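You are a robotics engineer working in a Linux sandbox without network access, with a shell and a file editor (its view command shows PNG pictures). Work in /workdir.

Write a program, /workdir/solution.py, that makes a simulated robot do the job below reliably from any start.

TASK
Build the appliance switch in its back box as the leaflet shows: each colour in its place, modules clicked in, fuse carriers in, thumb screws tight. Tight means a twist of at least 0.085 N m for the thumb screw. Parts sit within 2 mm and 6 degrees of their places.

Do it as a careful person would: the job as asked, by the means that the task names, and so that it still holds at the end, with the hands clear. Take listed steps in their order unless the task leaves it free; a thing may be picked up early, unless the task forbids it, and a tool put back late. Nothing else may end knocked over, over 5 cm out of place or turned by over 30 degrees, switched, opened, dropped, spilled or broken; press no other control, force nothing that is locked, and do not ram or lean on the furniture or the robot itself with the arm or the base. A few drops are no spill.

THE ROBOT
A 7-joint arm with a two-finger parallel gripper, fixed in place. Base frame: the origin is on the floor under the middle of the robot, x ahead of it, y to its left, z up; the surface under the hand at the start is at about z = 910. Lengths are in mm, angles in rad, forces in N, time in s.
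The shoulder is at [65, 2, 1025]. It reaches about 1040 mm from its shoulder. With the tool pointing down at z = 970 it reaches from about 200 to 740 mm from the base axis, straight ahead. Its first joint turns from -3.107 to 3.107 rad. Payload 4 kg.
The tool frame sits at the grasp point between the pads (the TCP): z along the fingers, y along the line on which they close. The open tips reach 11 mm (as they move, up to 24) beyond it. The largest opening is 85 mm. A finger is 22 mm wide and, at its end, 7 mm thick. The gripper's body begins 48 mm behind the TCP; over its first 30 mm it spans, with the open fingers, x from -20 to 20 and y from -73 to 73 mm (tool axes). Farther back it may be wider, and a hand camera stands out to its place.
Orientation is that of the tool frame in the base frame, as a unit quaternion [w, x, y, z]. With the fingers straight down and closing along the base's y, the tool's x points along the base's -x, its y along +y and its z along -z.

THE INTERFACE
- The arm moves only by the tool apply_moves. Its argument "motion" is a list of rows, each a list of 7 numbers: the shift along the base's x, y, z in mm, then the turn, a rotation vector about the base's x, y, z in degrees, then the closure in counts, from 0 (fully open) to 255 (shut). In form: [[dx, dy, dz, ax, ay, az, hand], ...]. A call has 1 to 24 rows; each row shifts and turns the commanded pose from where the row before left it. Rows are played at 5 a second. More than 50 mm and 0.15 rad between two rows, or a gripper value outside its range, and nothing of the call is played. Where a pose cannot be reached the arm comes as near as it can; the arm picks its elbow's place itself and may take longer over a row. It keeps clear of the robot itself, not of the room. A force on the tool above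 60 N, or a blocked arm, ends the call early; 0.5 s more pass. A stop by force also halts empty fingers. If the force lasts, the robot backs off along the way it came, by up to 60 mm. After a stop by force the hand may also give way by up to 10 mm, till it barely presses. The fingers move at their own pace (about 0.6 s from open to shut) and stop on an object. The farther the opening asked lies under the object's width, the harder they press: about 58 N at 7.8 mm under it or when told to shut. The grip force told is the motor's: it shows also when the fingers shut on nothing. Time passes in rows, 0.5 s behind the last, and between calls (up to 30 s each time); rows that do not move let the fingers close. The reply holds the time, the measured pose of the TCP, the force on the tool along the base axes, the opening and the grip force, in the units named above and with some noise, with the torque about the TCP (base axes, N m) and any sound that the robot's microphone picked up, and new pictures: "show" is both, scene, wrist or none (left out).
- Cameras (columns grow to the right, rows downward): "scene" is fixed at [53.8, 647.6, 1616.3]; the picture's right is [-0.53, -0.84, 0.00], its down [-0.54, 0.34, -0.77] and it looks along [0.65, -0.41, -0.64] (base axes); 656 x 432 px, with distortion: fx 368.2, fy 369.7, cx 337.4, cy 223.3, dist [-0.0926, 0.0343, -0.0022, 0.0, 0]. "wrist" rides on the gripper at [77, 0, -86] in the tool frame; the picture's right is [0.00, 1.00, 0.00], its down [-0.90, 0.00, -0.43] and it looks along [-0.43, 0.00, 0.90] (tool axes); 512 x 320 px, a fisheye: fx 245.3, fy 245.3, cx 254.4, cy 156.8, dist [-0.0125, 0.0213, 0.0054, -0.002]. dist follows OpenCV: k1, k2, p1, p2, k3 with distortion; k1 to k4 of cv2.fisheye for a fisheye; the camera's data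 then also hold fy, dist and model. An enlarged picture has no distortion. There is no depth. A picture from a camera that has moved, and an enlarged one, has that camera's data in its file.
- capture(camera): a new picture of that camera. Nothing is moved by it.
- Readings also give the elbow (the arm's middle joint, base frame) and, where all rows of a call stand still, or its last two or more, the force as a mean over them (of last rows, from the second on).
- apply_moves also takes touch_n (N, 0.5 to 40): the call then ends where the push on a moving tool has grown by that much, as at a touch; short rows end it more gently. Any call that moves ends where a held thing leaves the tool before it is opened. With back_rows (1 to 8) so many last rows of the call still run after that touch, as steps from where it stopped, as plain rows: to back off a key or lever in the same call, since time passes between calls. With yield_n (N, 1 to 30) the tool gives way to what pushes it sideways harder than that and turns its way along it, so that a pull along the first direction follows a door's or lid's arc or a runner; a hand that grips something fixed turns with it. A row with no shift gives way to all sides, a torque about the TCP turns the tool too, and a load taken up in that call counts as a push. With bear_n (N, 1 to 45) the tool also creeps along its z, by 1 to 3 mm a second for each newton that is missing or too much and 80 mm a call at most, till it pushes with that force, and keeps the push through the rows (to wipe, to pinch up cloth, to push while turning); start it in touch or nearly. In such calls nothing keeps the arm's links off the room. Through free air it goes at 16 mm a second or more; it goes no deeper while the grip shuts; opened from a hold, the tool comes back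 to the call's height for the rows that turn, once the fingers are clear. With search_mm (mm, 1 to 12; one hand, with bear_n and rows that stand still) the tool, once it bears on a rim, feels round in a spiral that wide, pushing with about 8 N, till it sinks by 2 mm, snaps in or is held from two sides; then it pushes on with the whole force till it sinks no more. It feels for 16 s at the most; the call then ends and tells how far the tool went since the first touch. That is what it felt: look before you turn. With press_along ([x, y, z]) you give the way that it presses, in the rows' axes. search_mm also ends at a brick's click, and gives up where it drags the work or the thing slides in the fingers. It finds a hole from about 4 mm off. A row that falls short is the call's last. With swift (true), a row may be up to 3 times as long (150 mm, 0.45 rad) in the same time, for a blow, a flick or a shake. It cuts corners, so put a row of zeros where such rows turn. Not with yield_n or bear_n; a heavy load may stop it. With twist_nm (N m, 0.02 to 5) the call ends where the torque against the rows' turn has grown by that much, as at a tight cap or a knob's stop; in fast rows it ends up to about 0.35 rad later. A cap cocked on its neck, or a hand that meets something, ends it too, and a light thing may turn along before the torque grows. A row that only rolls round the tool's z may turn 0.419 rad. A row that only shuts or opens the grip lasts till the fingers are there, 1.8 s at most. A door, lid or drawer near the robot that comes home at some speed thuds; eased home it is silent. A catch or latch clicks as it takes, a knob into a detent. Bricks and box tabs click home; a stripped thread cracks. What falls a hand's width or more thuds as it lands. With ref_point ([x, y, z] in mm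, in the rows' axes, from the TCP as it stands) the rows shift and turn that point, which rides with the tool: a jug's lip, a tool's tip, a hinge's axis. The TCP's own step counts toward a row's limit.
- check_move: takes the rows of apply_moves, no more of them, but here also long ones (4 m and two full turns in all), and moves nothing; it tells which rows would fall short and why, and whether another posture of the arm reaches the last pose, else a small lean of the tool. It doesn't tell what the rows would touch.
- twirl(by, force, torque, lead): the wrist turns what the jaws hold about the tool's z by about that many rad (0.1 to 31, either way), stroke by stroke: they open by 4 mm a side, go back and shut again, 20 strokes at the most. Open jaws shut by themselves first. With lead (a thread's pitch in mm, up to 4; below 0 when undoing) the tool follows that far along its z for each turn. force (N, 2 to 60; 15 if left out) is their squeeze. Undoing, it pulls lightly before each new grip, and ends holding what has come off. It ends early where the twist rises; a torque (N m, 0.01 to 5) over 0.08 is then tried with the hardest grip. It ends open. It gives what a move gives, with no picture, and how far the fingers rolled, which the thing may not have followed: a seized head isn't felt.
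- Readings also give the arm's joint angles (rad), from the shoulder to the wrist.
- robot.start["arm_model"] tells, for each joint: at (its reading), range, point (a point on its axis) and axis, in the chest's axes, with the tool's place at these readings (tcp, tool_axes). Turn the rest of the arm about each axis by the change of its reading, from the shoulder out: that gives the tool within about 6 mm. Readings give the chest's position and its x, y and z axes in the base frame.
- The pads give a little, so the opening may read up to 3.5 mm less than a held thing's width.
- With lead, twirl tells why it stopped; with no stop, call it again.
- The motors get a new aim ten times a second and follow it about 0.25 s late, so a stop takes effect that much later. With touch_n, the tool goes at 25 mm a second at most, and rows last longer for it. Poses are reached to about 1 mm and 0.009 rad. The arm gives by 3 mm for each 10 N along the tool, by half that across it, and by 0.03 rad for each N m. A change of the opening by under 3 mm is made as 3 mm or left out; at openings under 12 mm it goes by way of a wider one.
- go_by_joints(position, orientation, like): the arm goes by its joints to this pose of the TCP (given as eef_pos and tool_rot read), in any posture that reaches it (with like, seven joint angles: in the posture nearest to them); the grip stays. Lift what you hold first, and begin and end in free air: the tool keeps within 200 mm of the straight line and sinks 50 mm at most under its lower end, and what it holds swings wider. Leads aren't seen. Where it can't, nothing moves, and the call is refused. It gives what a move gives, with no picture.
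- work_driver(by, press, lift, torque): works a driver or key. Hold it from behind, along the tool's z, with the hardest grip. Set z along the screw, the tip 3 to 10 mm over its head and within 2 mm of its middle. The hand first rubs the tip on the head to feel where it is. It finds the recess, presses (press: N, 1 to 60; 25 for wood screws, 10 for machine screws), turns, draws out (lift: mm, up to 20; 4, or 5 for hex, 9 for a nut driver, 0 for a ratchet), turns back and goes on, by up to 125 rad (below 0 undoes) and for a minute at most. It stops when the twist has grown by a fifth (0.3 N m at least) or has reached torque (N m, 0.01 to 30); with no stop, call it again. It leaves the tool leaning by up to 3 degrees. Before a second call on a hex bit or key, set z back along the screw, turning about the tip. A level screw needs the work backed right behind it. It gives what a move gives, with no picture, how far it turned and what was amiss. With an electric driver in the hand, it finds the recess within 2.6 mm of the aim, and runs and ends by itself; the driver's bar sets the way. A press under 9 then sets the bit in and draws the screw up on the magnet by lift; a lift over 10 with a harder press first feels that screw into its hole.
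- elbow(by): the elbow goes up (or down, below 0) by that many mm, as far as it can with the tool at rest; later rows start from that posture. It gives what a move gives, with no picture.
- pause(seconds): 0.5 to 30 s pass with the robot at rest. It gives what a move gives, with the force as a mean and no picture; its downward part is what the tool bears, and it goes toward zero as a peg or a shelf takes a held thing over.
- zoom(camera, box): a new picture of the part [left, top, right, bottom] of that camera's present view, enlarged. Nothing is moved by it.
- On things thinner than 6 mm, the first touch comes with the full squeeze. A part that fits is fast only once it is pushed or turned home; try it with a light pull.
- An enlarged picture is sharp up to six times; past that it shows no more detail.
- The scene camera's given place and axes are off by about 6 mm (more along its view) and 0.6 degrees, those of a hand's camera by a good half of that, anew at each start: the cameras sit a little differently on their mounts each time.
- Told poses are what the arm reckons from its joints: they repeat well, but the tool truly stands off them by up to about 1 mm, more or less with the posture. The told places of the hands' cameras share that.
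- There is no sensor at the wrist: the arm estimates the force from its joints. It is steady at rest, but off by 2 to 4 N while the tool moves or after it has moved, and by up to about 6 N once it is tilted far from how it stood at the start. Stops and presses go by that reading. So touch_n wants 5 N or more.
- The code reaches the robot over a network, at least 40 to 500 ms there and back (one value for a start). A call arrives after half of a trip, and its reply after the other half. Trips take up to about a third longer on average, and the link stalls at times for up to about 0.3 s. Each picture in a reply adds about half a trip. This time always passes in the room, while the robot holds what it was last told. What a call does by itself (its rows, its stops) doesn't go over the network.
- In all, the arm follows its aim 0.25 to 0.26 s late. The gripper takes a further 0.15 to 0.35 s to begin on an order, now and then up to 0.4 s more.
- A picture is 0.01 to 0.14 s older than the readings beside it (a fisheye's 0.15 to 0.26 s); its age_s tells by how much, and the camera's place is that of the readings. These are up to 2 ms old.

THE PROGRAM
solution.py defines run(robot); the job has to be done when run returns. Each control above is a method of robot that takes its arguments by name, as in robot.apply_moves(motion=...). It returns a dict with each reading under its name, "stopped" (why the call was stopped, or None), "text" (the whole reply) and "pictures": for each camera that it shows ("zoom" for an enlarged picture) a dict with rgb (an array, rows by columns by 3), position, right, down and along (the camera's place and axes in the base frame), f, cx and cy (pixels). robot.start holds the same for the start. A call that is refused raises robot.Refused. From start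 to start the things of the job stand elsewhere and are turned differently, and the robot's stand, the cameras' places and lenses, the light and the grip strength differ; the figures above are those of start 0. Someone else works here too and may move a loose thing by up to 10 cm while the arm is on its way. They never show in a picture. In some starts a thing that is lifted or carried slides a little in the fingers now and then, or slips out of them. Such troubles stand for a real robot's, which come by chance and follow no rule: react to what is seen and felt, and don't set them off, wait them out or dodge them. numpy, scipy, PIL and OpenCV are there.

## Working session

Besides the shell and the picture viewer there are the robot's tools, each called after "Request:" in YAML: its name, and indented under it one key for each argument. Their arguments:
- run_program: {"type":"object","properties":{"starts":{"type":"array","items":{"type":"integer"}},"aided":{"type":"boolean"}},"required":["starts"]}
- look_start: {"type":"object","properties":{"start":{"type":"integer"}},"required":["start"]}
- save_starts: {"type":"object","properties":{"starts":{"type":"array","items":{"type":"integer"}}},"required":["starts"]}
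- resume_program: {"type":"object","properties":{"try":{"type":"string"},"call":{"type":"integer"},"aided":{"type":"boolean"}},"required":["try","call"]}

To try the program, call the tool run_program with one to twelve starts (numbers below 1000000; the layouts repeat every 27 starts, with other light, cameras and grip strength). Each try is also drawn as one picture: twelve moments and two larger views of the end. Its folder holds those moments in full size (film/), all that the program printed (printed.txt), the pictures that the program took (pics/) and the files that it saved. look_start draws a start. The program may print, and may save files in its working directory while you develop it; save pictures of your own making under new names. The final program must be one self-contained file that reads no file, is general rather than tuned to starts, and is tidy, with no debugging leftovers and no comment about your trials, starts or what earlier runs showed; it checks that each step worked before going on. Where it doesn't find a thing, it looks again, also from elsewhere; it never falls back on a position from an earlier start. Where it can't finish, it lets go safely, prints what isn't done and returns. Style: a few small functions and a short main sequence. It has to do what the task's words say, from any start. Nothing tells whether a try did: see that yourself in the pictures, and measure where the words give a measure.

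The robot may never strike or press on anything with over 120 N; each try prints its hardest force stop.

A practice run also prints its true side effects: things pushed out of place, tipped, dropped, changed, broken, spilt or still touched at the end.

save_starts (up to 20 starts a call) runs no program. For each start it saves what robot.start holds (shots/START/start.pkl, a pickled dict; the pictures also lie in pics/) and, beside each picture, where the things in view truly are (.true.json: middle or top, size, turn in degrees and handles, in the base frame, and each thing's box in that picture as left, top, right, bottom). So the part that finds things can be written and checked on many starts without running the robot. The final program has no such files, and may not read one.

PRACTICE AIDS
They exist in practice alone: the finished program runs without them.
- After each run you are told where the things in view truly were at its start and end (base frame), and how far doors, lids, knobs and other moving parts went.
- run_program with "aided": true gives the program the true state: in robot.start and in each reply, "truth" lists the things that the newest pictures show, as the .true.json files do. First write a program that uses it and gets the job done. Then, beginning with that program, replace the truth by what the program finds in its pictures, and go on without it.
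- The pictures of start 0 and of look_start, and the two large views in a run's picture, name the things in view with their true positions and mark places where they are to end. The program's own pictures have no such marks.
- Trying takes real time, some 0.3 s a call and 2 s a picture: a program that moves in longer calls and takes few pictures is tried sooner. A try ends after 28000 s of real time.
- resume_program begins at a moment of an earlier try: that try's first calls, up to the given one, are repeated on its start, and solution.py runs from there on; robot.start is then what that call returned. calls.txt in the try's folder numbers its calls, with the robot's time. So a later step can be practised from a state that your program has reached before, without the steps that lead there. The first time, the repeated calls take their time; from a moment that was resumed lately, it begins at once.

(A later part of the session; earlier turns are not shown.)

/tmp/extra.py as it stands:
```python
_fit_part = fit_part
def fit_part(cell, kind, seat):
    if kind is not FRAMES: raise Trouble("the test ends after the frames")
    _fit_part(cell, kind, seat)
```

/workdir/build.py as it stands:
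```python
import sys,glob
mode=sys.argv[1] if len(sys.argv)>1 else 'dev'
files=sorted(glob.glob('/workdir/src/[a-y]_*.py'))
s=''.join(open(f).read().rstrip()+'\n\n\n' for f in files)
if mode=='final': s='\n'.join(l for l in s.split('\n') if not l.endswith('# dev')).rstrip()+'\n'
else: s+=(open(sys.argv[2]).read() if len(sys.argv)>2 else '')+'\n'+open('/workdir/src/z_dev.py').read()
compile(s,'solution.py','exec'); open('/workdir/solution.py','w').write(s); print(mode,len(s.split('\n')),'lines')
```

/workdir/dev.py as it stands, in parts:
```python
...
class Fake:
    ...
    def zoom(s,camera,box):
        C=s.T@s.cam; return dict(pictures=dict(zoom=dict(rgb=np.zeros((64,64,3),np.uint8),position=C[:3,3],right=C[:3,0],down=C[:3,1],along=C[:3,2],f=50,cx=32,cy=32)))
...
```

Request:
run_program:
  starts: [147,148,149,150,151,153,154,155,157,158,160,173]

```text
start 147: the program ran to its end; ended at 1489 s after 589 calls; force stops 0; side effects: none; picture: runs/030_start147/film.png
truly, at the start (base frame, mm): grid frame middle [459.0, -59.0, 914.0], turned -177.0 degrees; grid frame middle [725.0, -156.0, 914.0], turned -42.0 degrees; fuse carrier middle [735.0, 75.0, 922.0], turned 148.0 degrees; fuse carrier middle [423.0, 289.0, 922.0], turned 3.0 degrees; fuse carrier middle [606.0, 288.0, 922.0], turned 158.0 degrees; fuse carrier middle [638.0, 204.0, 922.0], turned 119.0 degrees; face plate middle [493.0, -185.0, 936.0], turned -90.0 degrees; red switch module middle [691.0, 138.0, 923.0], turned 16.0 degrees; fuse module middle [669.0, 356.0, 923.0], turned 171.0 degrees; blue switch module middle [461.0, 225.0, 923.0], turned -167.0 degrees; fuse module middle [512.0, 420.0, 923.0], turned -136.0 degrees; green switch module middle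 [487.0, 528.0, 923.0], turned -79.0 degrees; fuse module middle [473.0, 305.0, 923.0], turned 134.0 degrees; yellow switch module middle [625.0, 451.0, 923.0], turned 41.0 degrees; fuse module middle [696.0, 256.0, 923.0], turned 156.0 degrees; thumb screw middle [601.0, -255.0, 917.0], turned 114.0 degrees
truly, at the end (base frame, mm): fuse carrier middle [560.0, 58.0, 974.0], turned 90.0 degrees; fuse carrier middle [498.0, 114.0, 974.0], turned 90.0 degrees; fuse carrier middle [499.0, 58.0, 974.0], turned 90.0 degrees; fuse carrier middle [560.0, 113.0, 974.0], turned 90.0 degrees; face plate middle [528.0, 100.0, 964.0], turned -90.0 degrees; red switch module middle [560.0, 142.0, 958.0], turned -90.0 degrees; fuse module middle [498.0, 114.0, 956.0], turned -90.0 degrees; blue switch module middle [560.0, 86.0, 958.0], turned -90.0 degrees; fuse module middle [498.0, 58.0, 956.0], turned 90.0 degrees; green switch module middle [498.0, 142.0, 958.0], turned -90.0 degrees; fuse module middle [560.0, 58.0, 956.0], turned -90.0 degrees; yellow switch module middle [498.0, 86.0, 958.0], turned -90.0 degrees; fuse module middle [560.0, 114.0, 956.0], turned -90.0 degrees; thumb screw middle [528.0, 39.0, 970.0], turned -124.0 degrees; thumb screw middle [528.0, 160.0, 970.0], turned 82.0 degrees; leaflet middle [872.0, 144.0, 1043.0], turned -88.0 degrees
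Trying again, as the move was stopped: stopped in row 9: the held thing left the tool; the commanded pose is now the measured one.

start 148: the program ran to its end; ended at 1494 s after 515 calls; force stops 0; side effects: none; picture: runs/030_start148/film.png
truly, at the start (base frame, mm): grid frame middle [551.0, -159.0, 914.0], turned 0.0 degrees; grid frame middle [704.0, -199.0, 914.0], turned -2.0 degrees; fuse carrier middle [463.0, -23.0, 922.0], turned 88.0 degrees; fuse carrier middle [530.0, 145.0, 922.0], turned 122.0 degrees; fuse carrier middle [701.0, 223.0, 922.0], turned -177.0 degrees; fuse carrier middle [583.0, 140.0, 922.0], turned -58.0 degrees; face plate middle [543.0, -285.0, 936.0], turned -90.0 degrees; red switch module middle [530.0, 336.0, 923.0], turned 134.0 degrees; fuse module middle [746.0, 120.0, 923.0], turned -16.0 degrees; blue switch module middle [597.0, 218.0, 923.0], turned 34.0 degrees; fuse module middle [511.0, 223.0, 923.0], turned -118.0 degrees; green switch module middle [451.0, 328.0, 923.0], turned -91.0 degrees; fuse module middle [721.0, 31.0, 923.0], turned -94.0 degrees; yellow switch module middle [456.0, 129.0, 923.0], turned 18.0 degrees; fuse module middle [722.0, 341.0, 923.0], turned 45.0 degrees; thumb screw middle [781.0, -358.0, 917.0], turned 152.0 degrees
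truly, at the end (base frame, mm): fuse carrier middle [609.0, -42.0, 974.0], turned 89.0 degrees; fuse carrier middle [548.0, 13.0, 974.0], turned 90.0 degrees; fuse carrier middle [548.0, -42.0, 974.0], turned -90.0 degrees; fuse carrier middle [609.0, 13.0, 974.0], turned -90.0 degrees; face plate middle [578.0, -1.0, 964.0], turned -90.0 degrees; red switch module middle [610.0, 42.0, 958.0], turned -90.0 degrees; fuse module middle [610.0, -42.0, 956.0], turned -90.0 degrees; blue switch module middle [610.0, -14.0, 958.0], turned -91.0 degrees; fuse module middle [548.0, 14.0, 956.0], turned -90.0 degrees; green switch module middle [547.0, 42.0, 958.0], turned -90.0 degrees; fuse module middle [610.0, 14.0, 956.0], turned -90.0 degrees; yellow switch module middle [548.0, -14.0, 958.0], turned -90.0 degrees; fuse module middle [548.0, -42.0, 956.0], turned -90.0 degrees; thumb screw middle [578.0, -61.0, 970.0], turned -123.0 degrees; thumb screw middle [578.0, 60.0, 970.0], turned 82.0 degrees; leaflet middle [910.0, 90.0, 1043.0], turned -86.0 degrees

start 149: the program ran to its end; ended at 2158 s after 866 calls; force stops 0; side effects: none; picture: runs/030_start149/film.png
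truly, at the start (base frame, mm): grid frame middle [476.0, -134.0, 914.0], turned 141.0 degrees; grid frame middle [617.0, -226.0, 914.0], turned 95.0 degrees; fuse carrier middle [573.0, -76.0, 922.0], turned 50.0 degrees; fuse carrier middle [419.0, 335.0, 922.0], turned 175.0 degrees; fuse carrier middle [483.0, 261.0, 922.0], turned 140.0 degrees; fuse carrier middle [452.0, 310.0, 922.0], turned -173.0 degrees; face plate middle [443.0, -235.0, 936.0], turned -90.0 degrees; red switch module middle [547.0, 295.0, 923.0], turned -32.0 degrees; fuse module middle [596.0, 67.0, 923.0], turned 177.0 degrees; blue switch module middle [634.0, 189.0, 923.0], turned -83.0 degrees; fuse module middle [548.0, 172.0, 923.0], turned 137.0 degrees; green switch module middle [381.0, 254.0, 923.0], turned -130.0 degrees; fuse module middle [546.0, 401.0, 923.0], turned 66.0 degrees; yellow switch module middle [436.0, 429.0, 923.0], turned 173.0 degrees; fuse module middle [639.0, 329.0, 923.0], turned -153.0 degrees; thumb screw middle [635.0, 6.0, 917.0], turned 131.0 degrees
truly, at the end (base frame, mm): fuse carrier middle [510.0, 63.0, 974.0], turned 90.0 degrees; fuse carrier middle [448.0, 8.0, 974.0], turned -90.0 degrees; fuse carrier middle [447.0, 64.0, 974.0], turned 90.0 degrees; fuse carrier middle [510.0, 8.0, 974.0], turned 90.0 degrees; face plate middle [478.0, 50.0, 964.0], turned -90.0 degrees; red switch module middle [510.0, 92.0, 958.0], turned -89.0 degrees; fuse module middle [510.0, 64.0, 956.0], turned -90.0 degrees; blue switch module middle [510.0, 36.0, 958.0], turned -89.0 degrees; fuse module middle [510.0, 8.0, 956.0], turned 90.0 degrees; green switch module middle [448.0, 92.0, 958.0], turned -90.0 degrees; fuse module middle [448.0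, 8.0, 956.0], turned 90.0 degrees; yellow switch module middle [448.0, 36.0, 958.0], turned -90.0 degrees; fuse module middle [448.0, 64.0, 956.0], turned 90.0 degrees; thumb screw middle [478.0, 110.0, 970.0], turned 84.0 degrees; thumb screw middle [478.0, -11.0, 970.0], turned 48.0 degrees; leaflet middle [803.0, 111.0, 1043.0], turned -92.0 degrees
Trying again, as the green switch could not be gripped.
Trying again, as the green switch is not where it was.
Trying again, as the move was stopped: stopped in row 10: the held thing left the tool; the commanded pose is now the measured one.
Trying again, as the move was stopped: stopped in row 24: the held thing left the tool; the commanded pose is now the measured one.
Trying again, as the move was stopped: stopped in row 5: the held thing left the tool; the commanded pose is now the measured one.
Trying again, as the move was stopped: stopped in row 7: the held thing left the tool; the commanded pose is now the measured one.
Trying again, as the move was stopped: stopped in row 13: the held thing left the tool; the commanded pose is now the measured one.
Trying again, as the thumb screw lay where it could not be gripped.
Trying again, as the fuse carrier lay where it could not be gripped.
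Trying again, as the fuse carrier is not where it was.

start 150: the program ran to its end; ended at 1587 s after 574 calls; force stops 0; side effects: none; picture: runs/030_start150/film.png
truly, at the start (base frame, mm): grid frame middle [579.0, -90.0, 914.0], turned -18.0 degrees; grid frame middle [737.0, -159.0, 914.0], turned -90.0 degrees; fuse carrier middle [755.0, -9.0, 922.0], turned 115.0 degrees; fuse carrier middle [527.0, 468.0, 922.0], turned -77.0 degrees; fuse carrier middle [648.0, 185.0, 922.0], turned -98.0 degrees; fuse carrier middle [615.0, 261.0, 922.0], turned -119.0 degrees; face plate middle [543.0, -235.0, 936.0], turned -90.0 degrees; red switch module middle [662.0, 360.0, 923.0], turned 62.0 degrees; fuse module middle [480.0, 309.0, 923.0], turned -96.0 degrees; blue switch module middle [520.0, 179.0, 923.0], turned 111.0 degrees; fuse module middle [521.0, 393.0, 923.0], turned -125.0 degrees; green switch module middle [701.0, 266.0, 923.0], turned 16.0 degrees; fuse module middle [739.0, 91.0, 923.0], turned -178.0 degrees; yellow switch module middle [696.0, 16.0, 923.0], turned 141.0 degrees; fuse module middle [702.0, 191.0, 923.0], turned 99.0 degrees; thumb screw middle [470.0, 4.0, 917.0], turned -72.0 degrees
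truly, at the end (base frame, mm): fuse carrier middle [609.0, 8.0, 974.0], turned 90.0 degrees; fuse carrier middle [548.0, 8.0, 974.0], turned -91.0 degrees; fuse carrier middle [609.0, 63.0, 974.0], turned -90.0 degrees; fuse carrier middle [548.0, 63.0, 974.0], turned -90.0 degrees; face plate middle [578.0, 50.0, 964.0], turned -90.0 degrees; red switch module middle [609.0, 92.0, 958.0], turned -90.0 degrees; fuse module middle [548.0, 64.0, 956.0], turned -90.0 degrees; blue switch module middle [610.0, 36.0, 958.0], turned -90.0 degrees; fuse module middle [548.0, 8.0, 956.0], turned -90.0 degrees; green switch module middle [548.0, 92.0, 958.0], turned -90.0 degrees; fuse module middle [610.0, 64.0, 956.0], turned -90.0 degrees; yellow switch module middle [548.0, 36.0, 958.0], turned -90.0 degrees; fuse module middle [609.0, 8.0, 956.0], turned -90.0 degrees; thumb screw middle [578.0, 110.0, 970.0], turned 64.0 degrees; thumb screw middle [578.0, -11.0, 970.0], turned -119.0 degrees; leaflet middle [909.0, 126.0, 1043.0], turned -95.0 degrees

start 151: the program ran to its end; ended at 1444 s after 527 calls; force stops 0; side effects: none; picture: runs/030_start151/film.png
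truly, at the start (base frame, mm): grid frame middle [475.0, -145.0, 914.0], turned 10.0 degrees; grid frame middle [653.0, -159.0, 914.0], turned 34.0 degrees; fuse carrier middle [416.0, 6.0, 922.0], turned -131.0 degrees; fuse carrier middle [495.0, 384.0, 922.0], turned 2.0 degrees; fuse carrier middle [603.0, 370.0, 922.0], turned 94.0 degrees; fuse carrier middle [426.0, 389.0, 922.0], turned -1.0 degrees; face plate middle [493.0, -285.0, 936.0], turned -90.0 degrees; red switch module middle [678.0, 300.0, 923.0], turned 178.0 degrees; fuse module middle [614.0, 143.0, 923.0], turned -56.0 degrees; blue switch module middle [686.0, 32.0, 923.0], turned -65.0 degrees; fuse module middle [616.0, 232.0, 923.0], turned 90.0 degrees; green switch module middle [427.0, 248.0, 923.0], turned -168.0 degrees; fuse module middle [493.0, 446.0, 923.0], turned -93.0 degrees; yellow switch module middle [504.0, 239.0, 923.0], turned 72.0 degrees; fuse module middle [542.0, 330.0, 923.0], turned 23.0 degrees; thumb screw middle [690.0, -44.0, 917.0], turned -32.0 degrees
truly, at the end (base frame, mm): fuse carrier middle [560.0, 13.0, 974.0], turned -90.0 degrees; fuse carrier middle [497.0, 14.0, 974.0], turned 90.0 degrees; fuse carrier middle [560.0, -43.0, 974.0], turned 90.0 degrees; fuse carrier middle [497.0, -42.0, 974.0], turned 90.0 degrees; face plate middle [528.0, -1.0, 964.0], turned -90.0 degrees; red switch module middle [560.0, 42.0, 958.0], turned -90.0 degrees; fuse module middle [560.0, 14.0, 956.0], turned -90.0 degrees; blue switch module middle [560.0, -14.0, 958.0], turned -90.0 degrees; fuse module middle [560.0, -42.0, 956.0], turned -90.0 degrees; green switch module middle [497.0, 42.0, 958.0], turned -90.0 degrees; fuse module middle [497.0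, -42.0, 956.0], turned -90.0 degrees; yellow switch module middle [497.0, -14.0, 958.0], turned -90.0 degrees; fuse module middle [497.0, 14.0, 956.0], turned -90.0 degrees; thumb screw middle [528.0, 60.0, 970.0], turned 85.0 degrees; thumb screw middle [528.0, -61.0, 970.0], turned -120.0 degrees; leaflet middle [850.0, 56.0, 1043.0], turned -88.0 degrees

start 153: the program ran to its end; ended at 1728 s after 604 calls; force stops 0; side effects: none; picture: runs/030_start153/film.png
truly, at the start (base frame, mm): grid frame middle [450.0, 10.0, 914.0], turned -4.0 degrees; grid frame middle [605.0, -20.0, 914.0], turned 2.0 degrees; fuse carrier middle [672.0, 505.0, 922.0], turned 154.0 degrees; fuse carrier middle [422.0, 264.0, 922.0], turned -129.0 degrees; fuse carrier middle [611.0, 452.0, 922.0], turned -42.0 degrees; fuse carrier middle [545.0, 358.0, 922.0], turned 8.0 degrees; face plate middle [443.0, -135.0, 936.0], turned -90.0 degrees; red switch module middle [349.0, 241.0, 923.0], turned -175.0 degrees; fuse module middle [591.0, 207.0, 923.0], turned -13.0 degrees; blue switch module middle [490.0, 388.0, 923.0], turned -154.0 degrees; fuse module middle [592.0, 79.0, 923.0], turned 20.0 degrees; green switch module middle [479.0, 475.0, 923.0], turned -110.0 degrees; fuse module middle [425.0, 355.0, 923.0], turned 19.0 degrees; yellow switch module middle [624.0, 333.0, 923.0], turned -3.0 degrees; fuse module middle [544.0, 500.0, 923.0], turned 179.0 degrees; thumb screw middle [715.0, -26.0, 917.0], turned -89.0 degrees
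truly, at the end (base frame, mm): fuse carrier middle [448.0, 108.0, 974.0], turned 90.0 degrees; fuse carrier middle [510.0, 164.0, 974.0], turned 90.0 degrees; fuse carrier middle [448.0, 164.0, 974.0], turned -90.0 degrees; fuse carrier middle [510.0, 108.0, 974.0], turned 90.0 degrees; face plate middle [479.0, 150.0, 964.0], turned -90.0 degrees; red switch module middle [510.0, 192.0, 958.0], turned -90.0 degrees; fuse module middle [510.0, 164.0, 956.0], turned -90.0 degrees; blue switch module middle [510.0, 136.0, 958.0], turned -90.0 degrees; fuse module middle [510.0, 108.0, 956.0], turned -90.0 degrees; green switch module middle [448.0, 192.0, 958.0], turned -90.0 degrees; fuse module middle [448.0, 164.0, 956.0], turned -90.0 degrees; yellow switch module middle [448.0, 136.0, 958.0], turned -90.0 degrees; fuse module middle [448.0, 108.0, 956.0], turned -90.0 degrees; thumb screw middle [478.0, 89.0, 970.0], turned 117.0 degrees; thumb screw middle [478.0, 210.0, 970.0], turned -47.0 degrees; leaflet middle [804.0, 226.0, 1043.0], turned -93.0 degrees
Trying again, as the red switch is not where it was.

start 154: the program ran to its end; ended at 1745 s after 685 calls; force stops 0; side effects: none; picture: runs/030_start154/film.png
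truly, at the start (base frame, mm): grid frame middle [361.0, -73.0, 914.0], turned 91.0 degrees; grid frame middle [603.0, -123.0, 914.0], turned -40.0 degrees; fuse carrier middle [618.0, 255.0, 922.0], turned 143.0 degrees; fuse carrier middle [642.0, 319.0, 922.0], turned -143.0 degrees; fuse carrier middle [371.0, 435.0, 922.0], turned 144.0 degrees; fuse carrier middle [500.0, 163.0, 922.0], turned -116.0 degrees; face plate middle [443.0, -235.0, 936.0], turned -90.0 degrees; red switch module middle [445.0, 240.0, 923.0], turned -13.0 degrees; fuse module middle [570.0, 201.0, 923.0], turned -14.0 degrees; blue switch module middle [495.0, 336.0, 923.0], turned -114.0 degrees; fuse module middle [516.0, 420.0, 923.0], turned 33.0 degrees; green switch module middle [615.0, 99.0, 923.0], turned 9.0 degrees; fuse module middle [652.0, 171.0, 923.0], turned -178.0 degrees; yellow switch module middle [416.0, 338.0, 923.0], turned 68.0 degrees; fuse module middle [363.0, 176.0, 923.0], turned -92.0 degrees; thumb screw middle [678.0, -303.0, 917.0], turned -3.0 degrees
truly, at the end (base frame, mm): fuse carrier middle [510.0, 8.0, 974.0], turned 90.0 degrees; fuse carrier middle [448.0, 63.0, 974.0], turned -90.0 degrees; fuse carrier middle [449.0, 8.0, 974.0], turned 90.0 degrees; fuse carrier middle [510.0, 64.0, 974.0], turned -90.0 degrees; face plate middle [478.0, 50.0, 964.0], turned -90.0 degrees; red switch module middle [510.0, 92.0, 958.0], turned -90.0 degrees; fuse module middle [510.0, 64.0, 956.0], turned -90.0 degrees; blue switch module middle [510.0, 36.0, 958.0], turned -90.0 degrees; fuse module middle [448.0, 8.0, 956.0], turned -90.0 degrees; green switch module middle [448.0, 92.0, 958.0], turned -90.0 degrees; fuse module middle [510.0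, 8.0, 956.0], turned -90.0 degrees; yellow switch module middle [448.0, 36.0, 958.0], turned -90.0 degrees; fuse module middle [448.0, 64.0, 956.0], turned -90.0 degrees; thumb screw middle [478.0, -11.0, 970.0], turned -76.0 degrees; thumb screw middle [478.0, 110.0, 970.0], turned 111.0 degrees; leaflet middle [803.0, 102.0, 1043.0], turned -94.0 degrees
Trying again, as the blue switch could not be gripped.
Trying again, as the blue switch is not where it was.
Trying again, as the move was stopped: stopped in row 5: the held thing left the tool; the commanded pose is now the measured one.
Trying again, as the move was stopped: stopped in row 19: the held thing left the tool; the commanded pose is now the measured one.
Trying again, as the thumb screw does not stand in its hole.
Trying again, as the move was stopped: stopped in row 20: the held thing left the tool; the commanded pose is now the measured one.

start 155: the program ran to its end; ended at 2644 s after 885 calls; force stops 0; side effects: none; picture: runs/030_start155/film.png
truly, at the start (base frame, mm): grid frame middle [701.0, 173.0, 914.0], turned -152.0 degrees; grid frame middle [573.0, 282.0, 914.0], turned -21.0 degrees; fuse carrier middle [307.0, 521.0, 922.0], turned -121.0 degrees; fuse carrier middle [442.0, 150.0, 922.0], turned 126.0 degrees; fuse carrier middle [193.0, 578.0, 922.0], turned -113.0 degrees; fuse carrier middle [316.0, 388.0, 922.0], turned 143.0 degrees; face plate middle [550.0, 6.0, 936.0], turned -45.0 degrees; red switch module middle [233.0, 391.0, 923.0], turned 101.0 degrees; fuse module middle [54.0, 411.0, 923.0], turned 45.0 degrees; blue switch module middle [133.0, 538.0, 923.0], turned -41.0 degrees; fuse module middle [400.0, 391.0, 923.0],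 turned 123.0 degrees; green switch module middle [138.0, 350.0, 923.0], turned -82.0 degrees; fuse module middle [241.0, 544.0, 923.0], turned 32.0 degrees; yellow switch module middle [171.0, 471.0, 923.0], turned 65.0 degrees; fuse module middle [205.0, 247.0, 923.0], turned 58.0 degrees; thumb screw middle [596.0, 239.0, 919.0], turned -68.0 degrees
truly, at the end (base frame, mm): fuse carrier middle [342.0, 221.0, 974.0], turned -45.0 degrees; fuse carrier middle [386.0, 264.0, 974.0], turned 135.0 degrees; fuse carrier middle [382.0, 182.0, 974.0], turned -45.0 degrees; fuse carrier middle [425.0, 225.0, 974.0], turned 135.0 degrees; face plate middle [374.0, 232.0, 964.0], turned -45.0 degrees; red switch module middle [366.0, 284.0, 958.0], turned -45.0 degrees; fuse module middle [382.0, 181.0, 956.0], turned -45.0 degrees; blue switch module middle [406.0, 245.0, 958.0], turned -45.0 degrees; fuse module middle [386.0, 265.0, 956.0], turned -45.0 degrees; green switch module middle [322.0, 240.0, 958.0], turned -45.0 degrees; fuse module middle [342.0, 221.0, 956.0], turned -45.0 degrees; yellow switch module middle [362.0, 201.0, 958.0], turned -45.0 degrees; fuse module middle [425.0, 225.0, 956.0], turned -45.0 degrees; thumb screw middle [416.0, 189.0, 970.0], turned 68.0 degrees; thumb screw middle [331.0, 275.0, 970.0], turned 123.0 degrees; leaflet middle [551.0, 538.0, 1043.0], turned -45.0 degrees
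Trying again, as the thumb screw could not be gripped.
Trying again, as the thumb screw could not be gripped.
Trying again, as the thumb screw could not be gripped.
Trying again, as the thumb screw could not be gripped.
Trying again, as the thumb screw lay where it could not be gripped.
Trying again, as the grid frame lay where it could not be gripped.
Trying again, as the green switch is not where it was.
Trying again, as the move was stopped: stopped in row 15: the held thing left the tool; the commanded pose is now the measured one.

start 157: the program ran to its end; ended at 1560 s after 606 calls; force stops 0; side effects: none; picture: runs/030_start157/film.png
truly, at the start (base frame, mm): grid frame middle [492.0, -142.0, 914.0], turned 7.0 degrees; grid frame middle [651.0, -165.0, 914.0], turned -5.0 degrees; fuse carrier middle [655.0, 206.0, 922.0], turned 180.0 degrees; fuse carrier middle [523.0, 318.0, 922.0], turned -114.0 degrees; fuse carrier middle [557.0, 251.0, 922.0], turned 146.0 degrees; fuse carrier middle [606.0, 119.0, 922.0], turned -122.0 degrees; face plate middle [493.0, -285.0, 936.0], turned -90.0 degrees; red switch module middle [539.0, 140.0, 923.0], turned -12.0 degrees; fuse module middle [679.0, 130.0, 923.0], turned 14.0 degrees; blue switch module middle [440.0, 128.0, 923.0], turned -52.0 degrees; fuse module middle [682.0, -79.0, 923.0], turned -14.0 degrees; green switch module middle [389.0, 239.0, 923.0], turned 42.0 degrees; fuse module middle [694.0, -7.0, 923.0], turned -106.0 degrees; yellow switch module middle [444.0, 319.0, 923.0], turned 54.0 degrees; fuse module middle [647.0, 291.0, 923.0], turned -179.0 degrees; thumb screw middle [542.0, -196.0, 917.0], turned -116.0 degrees
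truly, at the end (base frame, mm): fuse carrier middle [561.0, -43.0, 974.0], turned -90.0 degrees; fuse carrier middle [498.0, -42.0, 974.0], turned -90.0 degrees; fuse carrier middle [498.0, 14.0, 974.0], turned 90.0 degrees; fuse carrier middle [560.0, 14.0, 974.0], turned -90.0 degrees; face plate middle [528.0, 0.0, 964.0], turned -90.0 degrees; red switch module middle [560.0, 42.0, 958.0], turned -90.0 degrees; fuse module middle [498.0, 14.0, 956.0], turned -90.0 degrees; blue switch module middle [560.0, -14.0, 958.0], turned -90.0 degrees; fuse module middle [560.0, -42.0, 956.0], turned -90.0 degrees; green switch module middle [498.0, 42.0, 958.0], turned -90.0 degrees; fuse module middle [560.0, 14.0, 956.0], turned -90.0 degrees; yellow switch module middle [498.0, -14.0, 958.0], turned -91.0 degrees; fuse module middle [498.0, -42.0, 956.0], turned -90.0 degrees; thumb screw middle [528.0, 60.0, 970.0], turned -97.0 degrees; thumb screw middle [528.0, -61.0, 970.0], turned -141.0 degrees; leaflet middle [851.0, 24.0, 1043.0], turned -85.0 degrees
Trying again, as the move was stopped: stopped in row 13: the held thing left the tool; the commanded pose is now the measured one.
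Trying again, as the move was stopped: stopped in row 16: the held thing left the tool; the commanded pose is now the measured one.
Trying again, as the move was stopped: stopped in row 14: the held thing left the tool; the commanded pose is now the measured one.

start 158: the program ran to its end; ended at 1550 s after 603 calls; force stops 0; side effects: none; picture: runs/030_start158/film.png
truly, at the start (base frame, mm): grid frame middle [462.0, -80.0, 914.0], turned -5.0 degrees; grid frame middle [635.0, -82.0, 914.0], turned 10.0 degrees; fuse carrier middle [486.0, 489.0, 922.0], turned 78.0 degrees; fuse carrier middle [422.0, -9.0, 922.0], turned 134.0 degrees; fuse carrier middle [500.0, 320.0, 922.0], turned -11.0 degrees; fuse carrier middle [683.0, 339.0, 922.0], turned -23.0 degrees; face plate middle [493.0, -235.0, 936.0], turned -90.0 degrees; red switch module middle [431.0, 251.0, 923.0], turned 7.0 degrees; fuse module middle [507.0, 256.0, 923.0], turned -136.0 degrees; blue switch module middle [695.0, 15.0, 923.0], turned -15.0 degrees; fuse module middle [650.0, 124.0, 923.0], turned -105.0 degrees; green switch module middle [592.0, 380.0, 923.0], turned -20.0 degrees; fuse module middle [609.0, 295.0, 923.0], turned 145.0 degrees; yellow switch module middle [553.0, 188.0, 923.0], turned 174.0 degrees; fuse module middle [464.0, 417.0, 923.0], turned -57.0 degrees; thumb screw middle [694.0, -58.0, 924.0], turned 25.0 degrees
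truly, at the end (base frame, mm): fuse carrier middle [497.0, 8.0, 974.0], turned 90.0 degrees; fuse carrier middle [560.0, 64.0, 974.0], turned 90.0 degrees; fuse carrier middle [560.0, 8.0, 974.0], turned -90.0 degrees; fuse carrier middle [497.0, 63.0, 974.0], turned -90.0 degrees; face plate middle [529.0, 49.0, 964.0], turned -90.0 degrees; red switch module middle [560.0, 92.0, 958.0], turned -90.0 degrees; fuse module middle [560.0, 8.0, 956.0], turned -90.0 degrees; blue switch module middle [560.0, 36.0, 958.0], turned -90.0 degrees; fuse module middle [560.0, 64.0, 956.0], turned -90.0 degrees; green switch module middle [497.0, 92.0, 958.0], turned -90.0 degrees; fuse module middle [498.0, 64.0, 956.0], turned -90.0 degrees; yellow switch module middle [498.0, 36.0, 958.0], turned -90.0 degrees; fuse module middle [497.0, 8.0, 956.0], turned -90.0 degrees; thumb screw middle [528.0, -11.0, 970.0], turned -140.0 degrees; thumb screw middle [528.0, 110.0, 970.0], turned 118.0 degrees; leaflet middle [838.0, 136.0, 1043.0], turned -89.0 degrees
Trying again, as the thumb screw could not be gripped.
Trying again, as the thumb screw could not be gripped.

start 160: the program ran to its end; ended at 1856 s after 613 calls; force stops 0; side effects: none; picture: runs/030_start160/film.png
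truly, at the start (base frame, mm): grid frame middle [455.0, -109.0, 914.0], turned -9.0 degrees; grid frame middle [654.0, -155.0, 914.0], turned 90.0 degrees; fuse carrier middle [371.0, 326.0, 922.0], turned -114.0 degrees; fuse carrier middle [507.0, 222.0, 922.0], turned 175.0 degrees; fuse carrier middle [495.0, 180.0, 922.0], turned 74.0 degrees; face plate middle [443.0, -235.0, 936.0], turned -90.0 degrees; red switch module middle [652.0, 217.0, 923.0], turned 7.0 degrees; fuse module middle [625.0, 9.0, 923.0], turned -20.0 degrees; blue switch module middle [396.0, 187.0, 923.0], turned -54.0 degrees; fuse module middle [543.0, 326.0, 923.0], turned -70.0 degrees; green switch module middle [571.0, 237.0, 923.0], turned 168.0 degrees; fuse module middle [459.0, 352.0, 923.0], turned -81.0 degrees; yellow switch module middle [360.0, -26.0, 923.0], turned -37.0 degrees; fuse module middle [536.0, 405.0, 923.0], turned -1.0 degrees; thumb screw middle [625.0, -199.0, 922.0], turned -169.0 degrees; thumb screw middle [568.0, -295.0, 917.0], turned 90.0 degrees
truly, at the end (base frame, mm): fuse carrier middle [448.0, 63.0, 974.0], turned -90.0 degrees; fuse carrier middle [511.0, 8.0, 974.0], turned 90.0 degrees; fuse carrier middle [448.0, 8.0, 974.0], turned 90.0 degrees; fuse carrier middle [509.0, 63.0, 974.0], turned 90.0 degrees; face plate middle [478.0, 50.0, 964.0], turned -90.0 degrees; red switch module middle [510.0, 92.0, 958.0], turned -90.0 degrees; fuse module middle [510.0, 64.0, 956.0], turned -90.0 degrees; blue switch module middle [510.0, 36.0, 958.0], turned -90.0 degrees; fuse module middle [510.0, 8.0, 956.0], turned -90.0 degrees; green switch module middle [448.0, 92.0, 958.0], turned -90.0 degrees; fuse module middle [448.0, 64.0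, 956.0], turned -90.0 degrees; yellow switch module middle [448.0, 36.0, 958.0], turned -90.0 degrees; fuse module middle [448.0, 8.0, 956.0], turned -90.0 degrees; thumb screw middle [478.0, 110.0, 970.0], turned -9.0 degrees; thumb screw middle [478.0, -11.0, 970.0], turned -120.0 degrees; leaflet middle [791.0, 178.0, 1043.0], turned -89.0 degrees
Trying again, as the move was stopped: stopped in row 12: the held thing left the tool; the commanded pose is now the measured one.
Trying again, as the fuse module could not be gripped.
Trying again, as the fuse module is not where it was.

start 173: the program ran to its end; ended at 1679 s after 645 calls; force stops 0; side effects: none; picture: runs/030_start173/film.png
truly, at the start (base frame, mm): grid frame middle [539.0, -139.0, 914.0], turned -4.0 degrees; grid frame middle [733.0, -161.0, 914.0], turned 3.0 degrees; fuse carrier middle [751.0, -31.0, 922.0], turned -52.0 degrees; fuse carrier middle [696.0, 176.0, 922.0], turned 108.0 degrees; fuse carrier middle [734.0, 114.0, 922.0], turned -172.0 degrees; fuse carrier middle [614.0, 122.0, 922.0], turned -125.0 degrees; face plate middle [543.0, -285.0, 936.0], turned -90.0 degrees; red switch module middle [721.0, 278.0, 923.0], turned 117.0 degrees; fuse module middle [533.0, 358.0, 923.0], turned 176.0 degrees; blue switch module middle [508.0, 180.0, 923.0], turned -150.0 degrees; fuse module middle [631.0, 182.0, 923.0], turned -13.0 degrees; green switch module middle [627.0, 292.0, 923.0], turned -6.0 degrees; fuse module middle [462.0, 61.0, 923.0], turned -162.0 degrees; yellow switch module middle [741.0, 355.0, 923.0], turned -97.0 degrees; fuse module middle [538.0, 276.0, 923.0], turned 30.0 degrees; thumb screw middle [727.0, -175.0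, 919.0], turned 61.0 degrees
truly, at the end (base frame, mm): fuse carrier middle [610.0, -43.0, 974.0], turned -90.0 degrees; fuse carrier middle [548.0, -43.0, 974.0], turned 90.0 degrees; fuse carrier middle [548.0, 14.0, 974.0], turned -90.0 degrees; fuse carrier middle [609.0, 14.0, 974.0], turned -90.0 degrees; face plate middle [579.0, -1.0, 964.0], turned -90.0 degrees; red switch module middle [610.0, 42.0, 958.0], turned -90.0 degrees; fuse module middle [548.0, -42.0, 956.0], turned -90.0 degrees; blue switch module middle [610.0, -14.0, 958.0], turned -90.0 degrees; fuse module middle [610.0, -42.0, 956.0], turned -90.0 degrees; green switch module middle [547.0, 42.0, 958.0], turned -90.0 degrees; fuse module middle [609.0, 14.0, 956.0], turned -90.0 degrees; yellow switch module middle [548.0, -14.0, 958.0], turned -90.0 degrees; fuse module middle [548.0, 14.0, 956.0], turned -90.0 degrees; thumb screw middle [578.0, 60.0, 970.0], turned 84.0 degrees; thumb screw middle [578.0, -61.0, 970.0], turned -117.0 degrees; leaflet middle [920.0, 63.0, 1043.0], turned -90.0 degrees
Trying again, as the green switch is not where it was.
Trying again, as the thumb screw is not where it was.
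```

```bash
cd /workdir; for d in runs/030_start*; do echo "${d#runs/030_start} twirls $(grep -c twirl $d/calls.txt) drops $(grep -c 'left the tool\|slipped' $d/printed.txt) misgrips $(grep -c 'could not be gripped\.$' $d/printed.txt) stopped $(grep -c Stopped $d/printed.txt)"; done; for d in runs/025_start20 runs/027_start47 runs/025_start23 runs/027_start50 runs/027_start52; do echo == $d; grep -v "\]    \." $d/log.txt | awk -F'[][ ]' '$2>=45 && $2<=130' | grep "plan thumb\|take thumb\|seen thumb" | tail -4 | cut -c1-150; done; python3 - <<'E'
import glob,os,cv2,numpy as np
ims=[]
for R in sorted(glob.glob('/workdir/runs/030_start*')):
    f=sorted(glob.glob(R+'/pics/*zoom.png'),key=lambda f:int(os.path.basename(f).split('_')[0]))[-1]
    im=cv2.resize(cv2.imread(f),(250,250),interpolation=cv2.INTER_AREA); cv2.putText(im,R[-3:],(3,14),0,.5,(0,255,255),1); ims.append(im)
cv2.imwrite('/workdir/v/a.png',np.vstack([np.hstack(ims[i:i+6]) for i in (0,6)]))
E
python3 build.py dev /tmp/extra.py
```

```text
147 twirls 10 drops 1 misgrips 0 stopped 0
148 twirls 10 drops 0 misgrips 0 stopped 0
149 twirls 10 drops 5 misgrips 3 stopped 0
150 twirls 10 drops 0 misgrips 0 stopped 0
151 twirls 10 drops 0 misgrips 0 stopped 0
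153 twirls 10 drops 0 misgrips 0 stopped 0
154 twirls 10 drops 3 misgrips 1 stopped 0
155 twirls 10 drops 1 misgrips 6 stopped 0
157 twirls 10 drops 3 misgrips 0 stopped 0
158 twirls 10 drops 0 misgrips 2 stopped 0
160 twirls 10 drops 1 misgrips 1 stopped 0
173 twirls 10 drops 0 misgrips 0 stopped 0
== runs/025_start20
[59 128s]   seen thumb screw [114.1  46.4   7. ] up [-0.  1.  0.] m 0.36 s 0.69 
[59 128s] plan thumb screw [(0, 34, 3.2), (1, 34, 3.2)] 51
[61 133s]   seen thumb screw [154.  163.2  11.3] up [ 0.   1.  -0.2] m 0.40 s 0.58 
[63 138s] take thumb screw 3.5 left 0.36 [ 0.11  0.16 -0.3   0.04  0.15  0.15]
== runs/027_start47
[57 126s] take thumb screw 3.5 left 0.88 [ 0.26 -0.15  0.83 -0.13 -0.06  0.17]
[80 180s]   seen thumb screw [182.   77.5   7.1] up [-0.  1.  0.] m 0.58 s 0.67 
[122 262s]   seen thumb screw [113.2  44.5   6.9] up [0. 1. 0.] m 0.55 s 0.54 
[122 262s]   seen thumb screw [181.9  76.9   7.1] up [-0.  1.  0.] m 0.65 s 0.68 
== runs/025_start23
[64 146s] plan thumb screw [(0, 37, 3.5), (14, 37, 3.5)] 48
[66 151s]   seen thumb screw [108.  165.5  11.2] up [-0.   1.  -0.3] m 0.44 s 0.54 
[68 156s] take thumb screw 3.5 left 0.8 [-0.12  0.78  0.14 -0.01  0.05  0.06]
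[76 171s]   seen thumb screw [226.2  96.5   7.2] up [ 0.  1. -0.] m 0.48 s 0.61 
== runs/027_start50
[63 144s]   seen thumb screw [106.6 166.4  11.3] up [-0.   1.  -0.3] m 0.45 s 0.53 
[65 149s] take thumb screw 3.5 left 0.58 [ 0.48 -0.28 -0.14 -0.09  0.22 -0.13]
[73 163s]   seen thumb screw [225.1  98.3   7.1] up [0. 1. 0.] m 0.53 s 0.61 
[120 259s]   seen thumb screw [225.5  98.    7.1] up [0. 1. 0.] m 0.51 s 0.67 
== runs/027_start52
[79 168s] plan thumb screw [(0, 35, 3.3), (6, 35, 3.2)] 102
[81 171s]   seen thumb screw [249.  147.3  11.4] up [-0.   1.  -0.3] m 0.37 s 0.63 
[83 175s] take thumb screw 3.5 left 0.46 [-0.12 -0.08  0.44 -0.25  0.2  -0.1 ]
[91 188s]   seen thumb screw [157.7  75.4   7. ] up [0. 1. 0.] m 0.49 s 0.64 
dev 1799 lines
```

View /workdir/v/a.png

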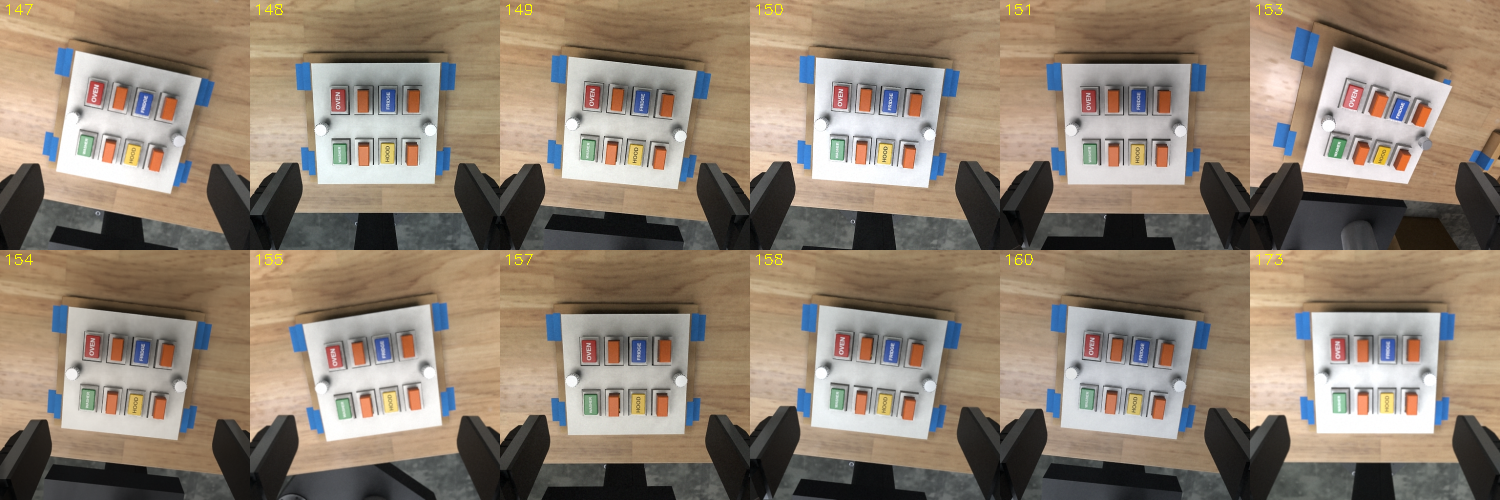

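Request:
run_program:
  starts: [155,158]
  aided: true

```text
start 155: the program ran to its end; ended at 4585 s after 1301 calls; force stops 0; side effects: none; picture: runs/031_start155/film.png
truly, at the start (base frame, mm): grid frame middle [701.0, 173.0, 914.0], turned -152.0 degrees; grid frame middle [573.0, 282.0, 914.0], turned -21.0 degrees; fuse carrier middle [307.0, 521.0, 922.0], turned -121.0 degrees; fuse carrier middle [442.0, 150.0, 922.0], turned 126.0 degrees; fuse carrier middle [193.0, 578.0, 922.0], turned -113.0 degrees; fuse carrier middle [316.0, 388.0, 922.0], turned 143.0 degrees; face plate middle [550.0, 6.0, 936.0], turned -45.0 degrees; red switch module middle [233.0, 391.0, 923.0], turned 101.0 degrees; fuse module middle [54.0, 411.0, 923.0], turned 45.0 degrees; blue switch module middle [133.0, 538.0, 923.0], turned -41.0 degrees; fuse module middle [400.0, 391.0, 923.0], turned 123.0 degrees; green switch module middle [138.0, 350.0, 923.0], turned -82.0 degrees; fuse module middle [241.0, 544.0, 923.0], turned 32.0 degrees; yellow switch module middle [171.0, 471.0, 923.0], turned 65.0 degrees; fuse module middle [205.0, 247.0, 923.0], turned 58.0 degrees; thumb screw middle [596.0, 239.0, 919.0], turned -68.0 degrees
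truly, at the end (base frame, mm): grid frame middle [396.0, 254.0, 956.0], turned 135.0 degrees; grid frame middle [577.0, 278.0, 914.0], turned -22.0 degrees; fuse carrier middle [307.0, 521.0, 922.0], turned -121.0 degrees; fuse carrier middle [442.0, 150.0, 922.0], turned 126.0 degrees; fuse carrier middle [193.0, 578.0, 922.0], turned -113.0 degrees; fuse carrier middle [316.0, 388.0, 922.0], turned 143.0 degrees; face plate middle [550.0, 6.0, 936.0], turned -45.0 degrees; red switch module middle [233.0, 391.0, 923.0], turned 101.0 degrees; fuse module middle [54.0, 411.0, 923.0], turned 45.0 degrees; blue switch module middle [133.0, 538.0, 923.0], turned -41.0 degrees; fuse module middle [400.0, 391.0, 923.0], turned 123.0 degrees; green switch module middle [138.0, 350.0, 923.0], turned -82.0 degrees; fuse module middle [241.0, 544.0, 923.0], turned 32.0 degrees; yellow switch module middle [171.0, 471.0, 923.0], turned 65.0 degrees; fuse module middle [205.0, 247.0, 923.0], turned 58.0 degrees; thumb screw middle [344.0, 459.0, 917.0], turned 31.0 degrees
Trying again, as the thumb screw could not be gripped.
Trying again, as the thumb screw could not be gripped.
Trying again, as the thumb screw could not be gripped.
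Trying again, as the thumb screw could not be gripped.
Trying again, as the thumb screw lay where it could not be gripped.
Trying again, as the grid frame does not stay as it is put.
Trying again, as the move was stopped: stopped in row 5: the held thing left the tool; the commanded pose is now the measured one.
Trying again, as the grid frame does not stay as it is put.
Trying again, as the grid frame does not stay as it is put.
Trying again, as the grid frame does not stay as it is put.
Trying again, as the grid frame does not stay as it is put.
Trying again, as the grid frame lay where it could not be gripped.
Trying again, as the grid frame does not stay as it is put.
Trying again, as the grid frame does not stay as it is put.
Trying again, as the move was stopped: stopped in row 7: the held thing left the tool; the commanded pose is now the measured one.
Stopped, as the grid frame lay where it could not be gripped. Not fitted: grid frame, red switch, blue switch, green switch, yellow switch, fuse module, fuse module, fuse module, fuse module, face plate, thumb screw, thumb screw, fuse carrier, fuse carrier, fuse carrier, fuse carrier

start 158: the program ran to its end; ended at 226 s after 109 calls; force stops 0; side effects: none; picture: runs/031_start158/film.png
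truly, at the start (base frame, mm): grid frame middle [462.0, -80.0, 914.0], turned -5.0 degrees; grid frame middle [635.0, -82.0, 914.0], turned 10.0 degrees; fuse carrier middle [486.0, 489.0, 922.0], turned 78.0 degrees; fuse carrier middle [422.0, -9.0, 922.0], turned 134.0 degrees; fuse carrier middle [500.0, 320.0, 922.0], turned -11.0 degrees; fuse carrier middle [683.0, 339.0, 922.0], turned -23.0 degrees; face plate middle [493.0, -235.0, 936.0], turned -90.0 degrees; red switch module middle [431.0, 251.0, 923.0], turned 7.0 degrees; fuse module middle [507.0, 256.0, 923.0], turned -136.0 degrees; blue switch module middle [695.0, 15.0, 923.0], turned -15.0 degrees; fuse module middle [650.0, 124.0, 923.0], turned -105.0 degrees; green switch module middle [592.0, 380.0, 923.0], turned -20.0 degrees; fuse module middle [609.0, 295.0, 923.0], turned 145.0 degrees; yellow switch module middle [553.0, 188.0, 923.0], turned 174.0 degrees; fuse module middle [464.0, 417.0, 923.0], turned -57.0 degrees; thumb screw middle [694.0, -58.0, 924.0], turned 25.0 degrees
truly, at the end (base frame, mm): grid frame middle [496.0, 50.0, 956.0], turned -90.0 degrees; grid frame middle [559.0, 50.0, 956.0], turned 90.0 degrees; fuse carrier middle [486.0, 489.0, 922.0], turned 78.0 degrees; fuse carrier middle [422.0, -9.0, 922.0], turned 134.0 degrees; fuse carrier middle [500.0, 320.0, 922.0], turned -11.0 degrees; fuse carrier middle [683.0, 339.0, 922.0], turned -23.0 degrees; face plate middle [493.0, -235.0, 936.0], turned -90.0 degrees; red switch module middle [431.0, 251.0, 923.0], turned 7.0 degrees; fuse module middle [507.0, 256.0, 923.0], turned -136.0 degrees; blue switch module middle [695.0, 15.0, 923.0], turned -15.0 degrees; fuse module middle [650.0, 124.0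, 923.0], turned -105.0 degrees; green switch module middle [592.0, 380.0, 923.0], turned -20.0 degrees; fuse module middle [609.0, 295.0, 923.0], turned 145.0 degrees; yellow switch module middle [553.0, 188.0, 923.0], turned 174.0 degrees; fuse module middle [464.0, 417.0, 923.0], turned -57.0 degrees; thumb screw middle [708.0, -175.0, 917.0], turned -151.0 degrees
Stopped, as the test ends after the frames. Not fitted: red switch, blue switch, green switch, yellow switch, fuse module, fuse module, fuse module, fuse module, face plate, thumb screw, thumb screw, fuse carrier, fuse carrier, fuse carrier, fuse carrier
```

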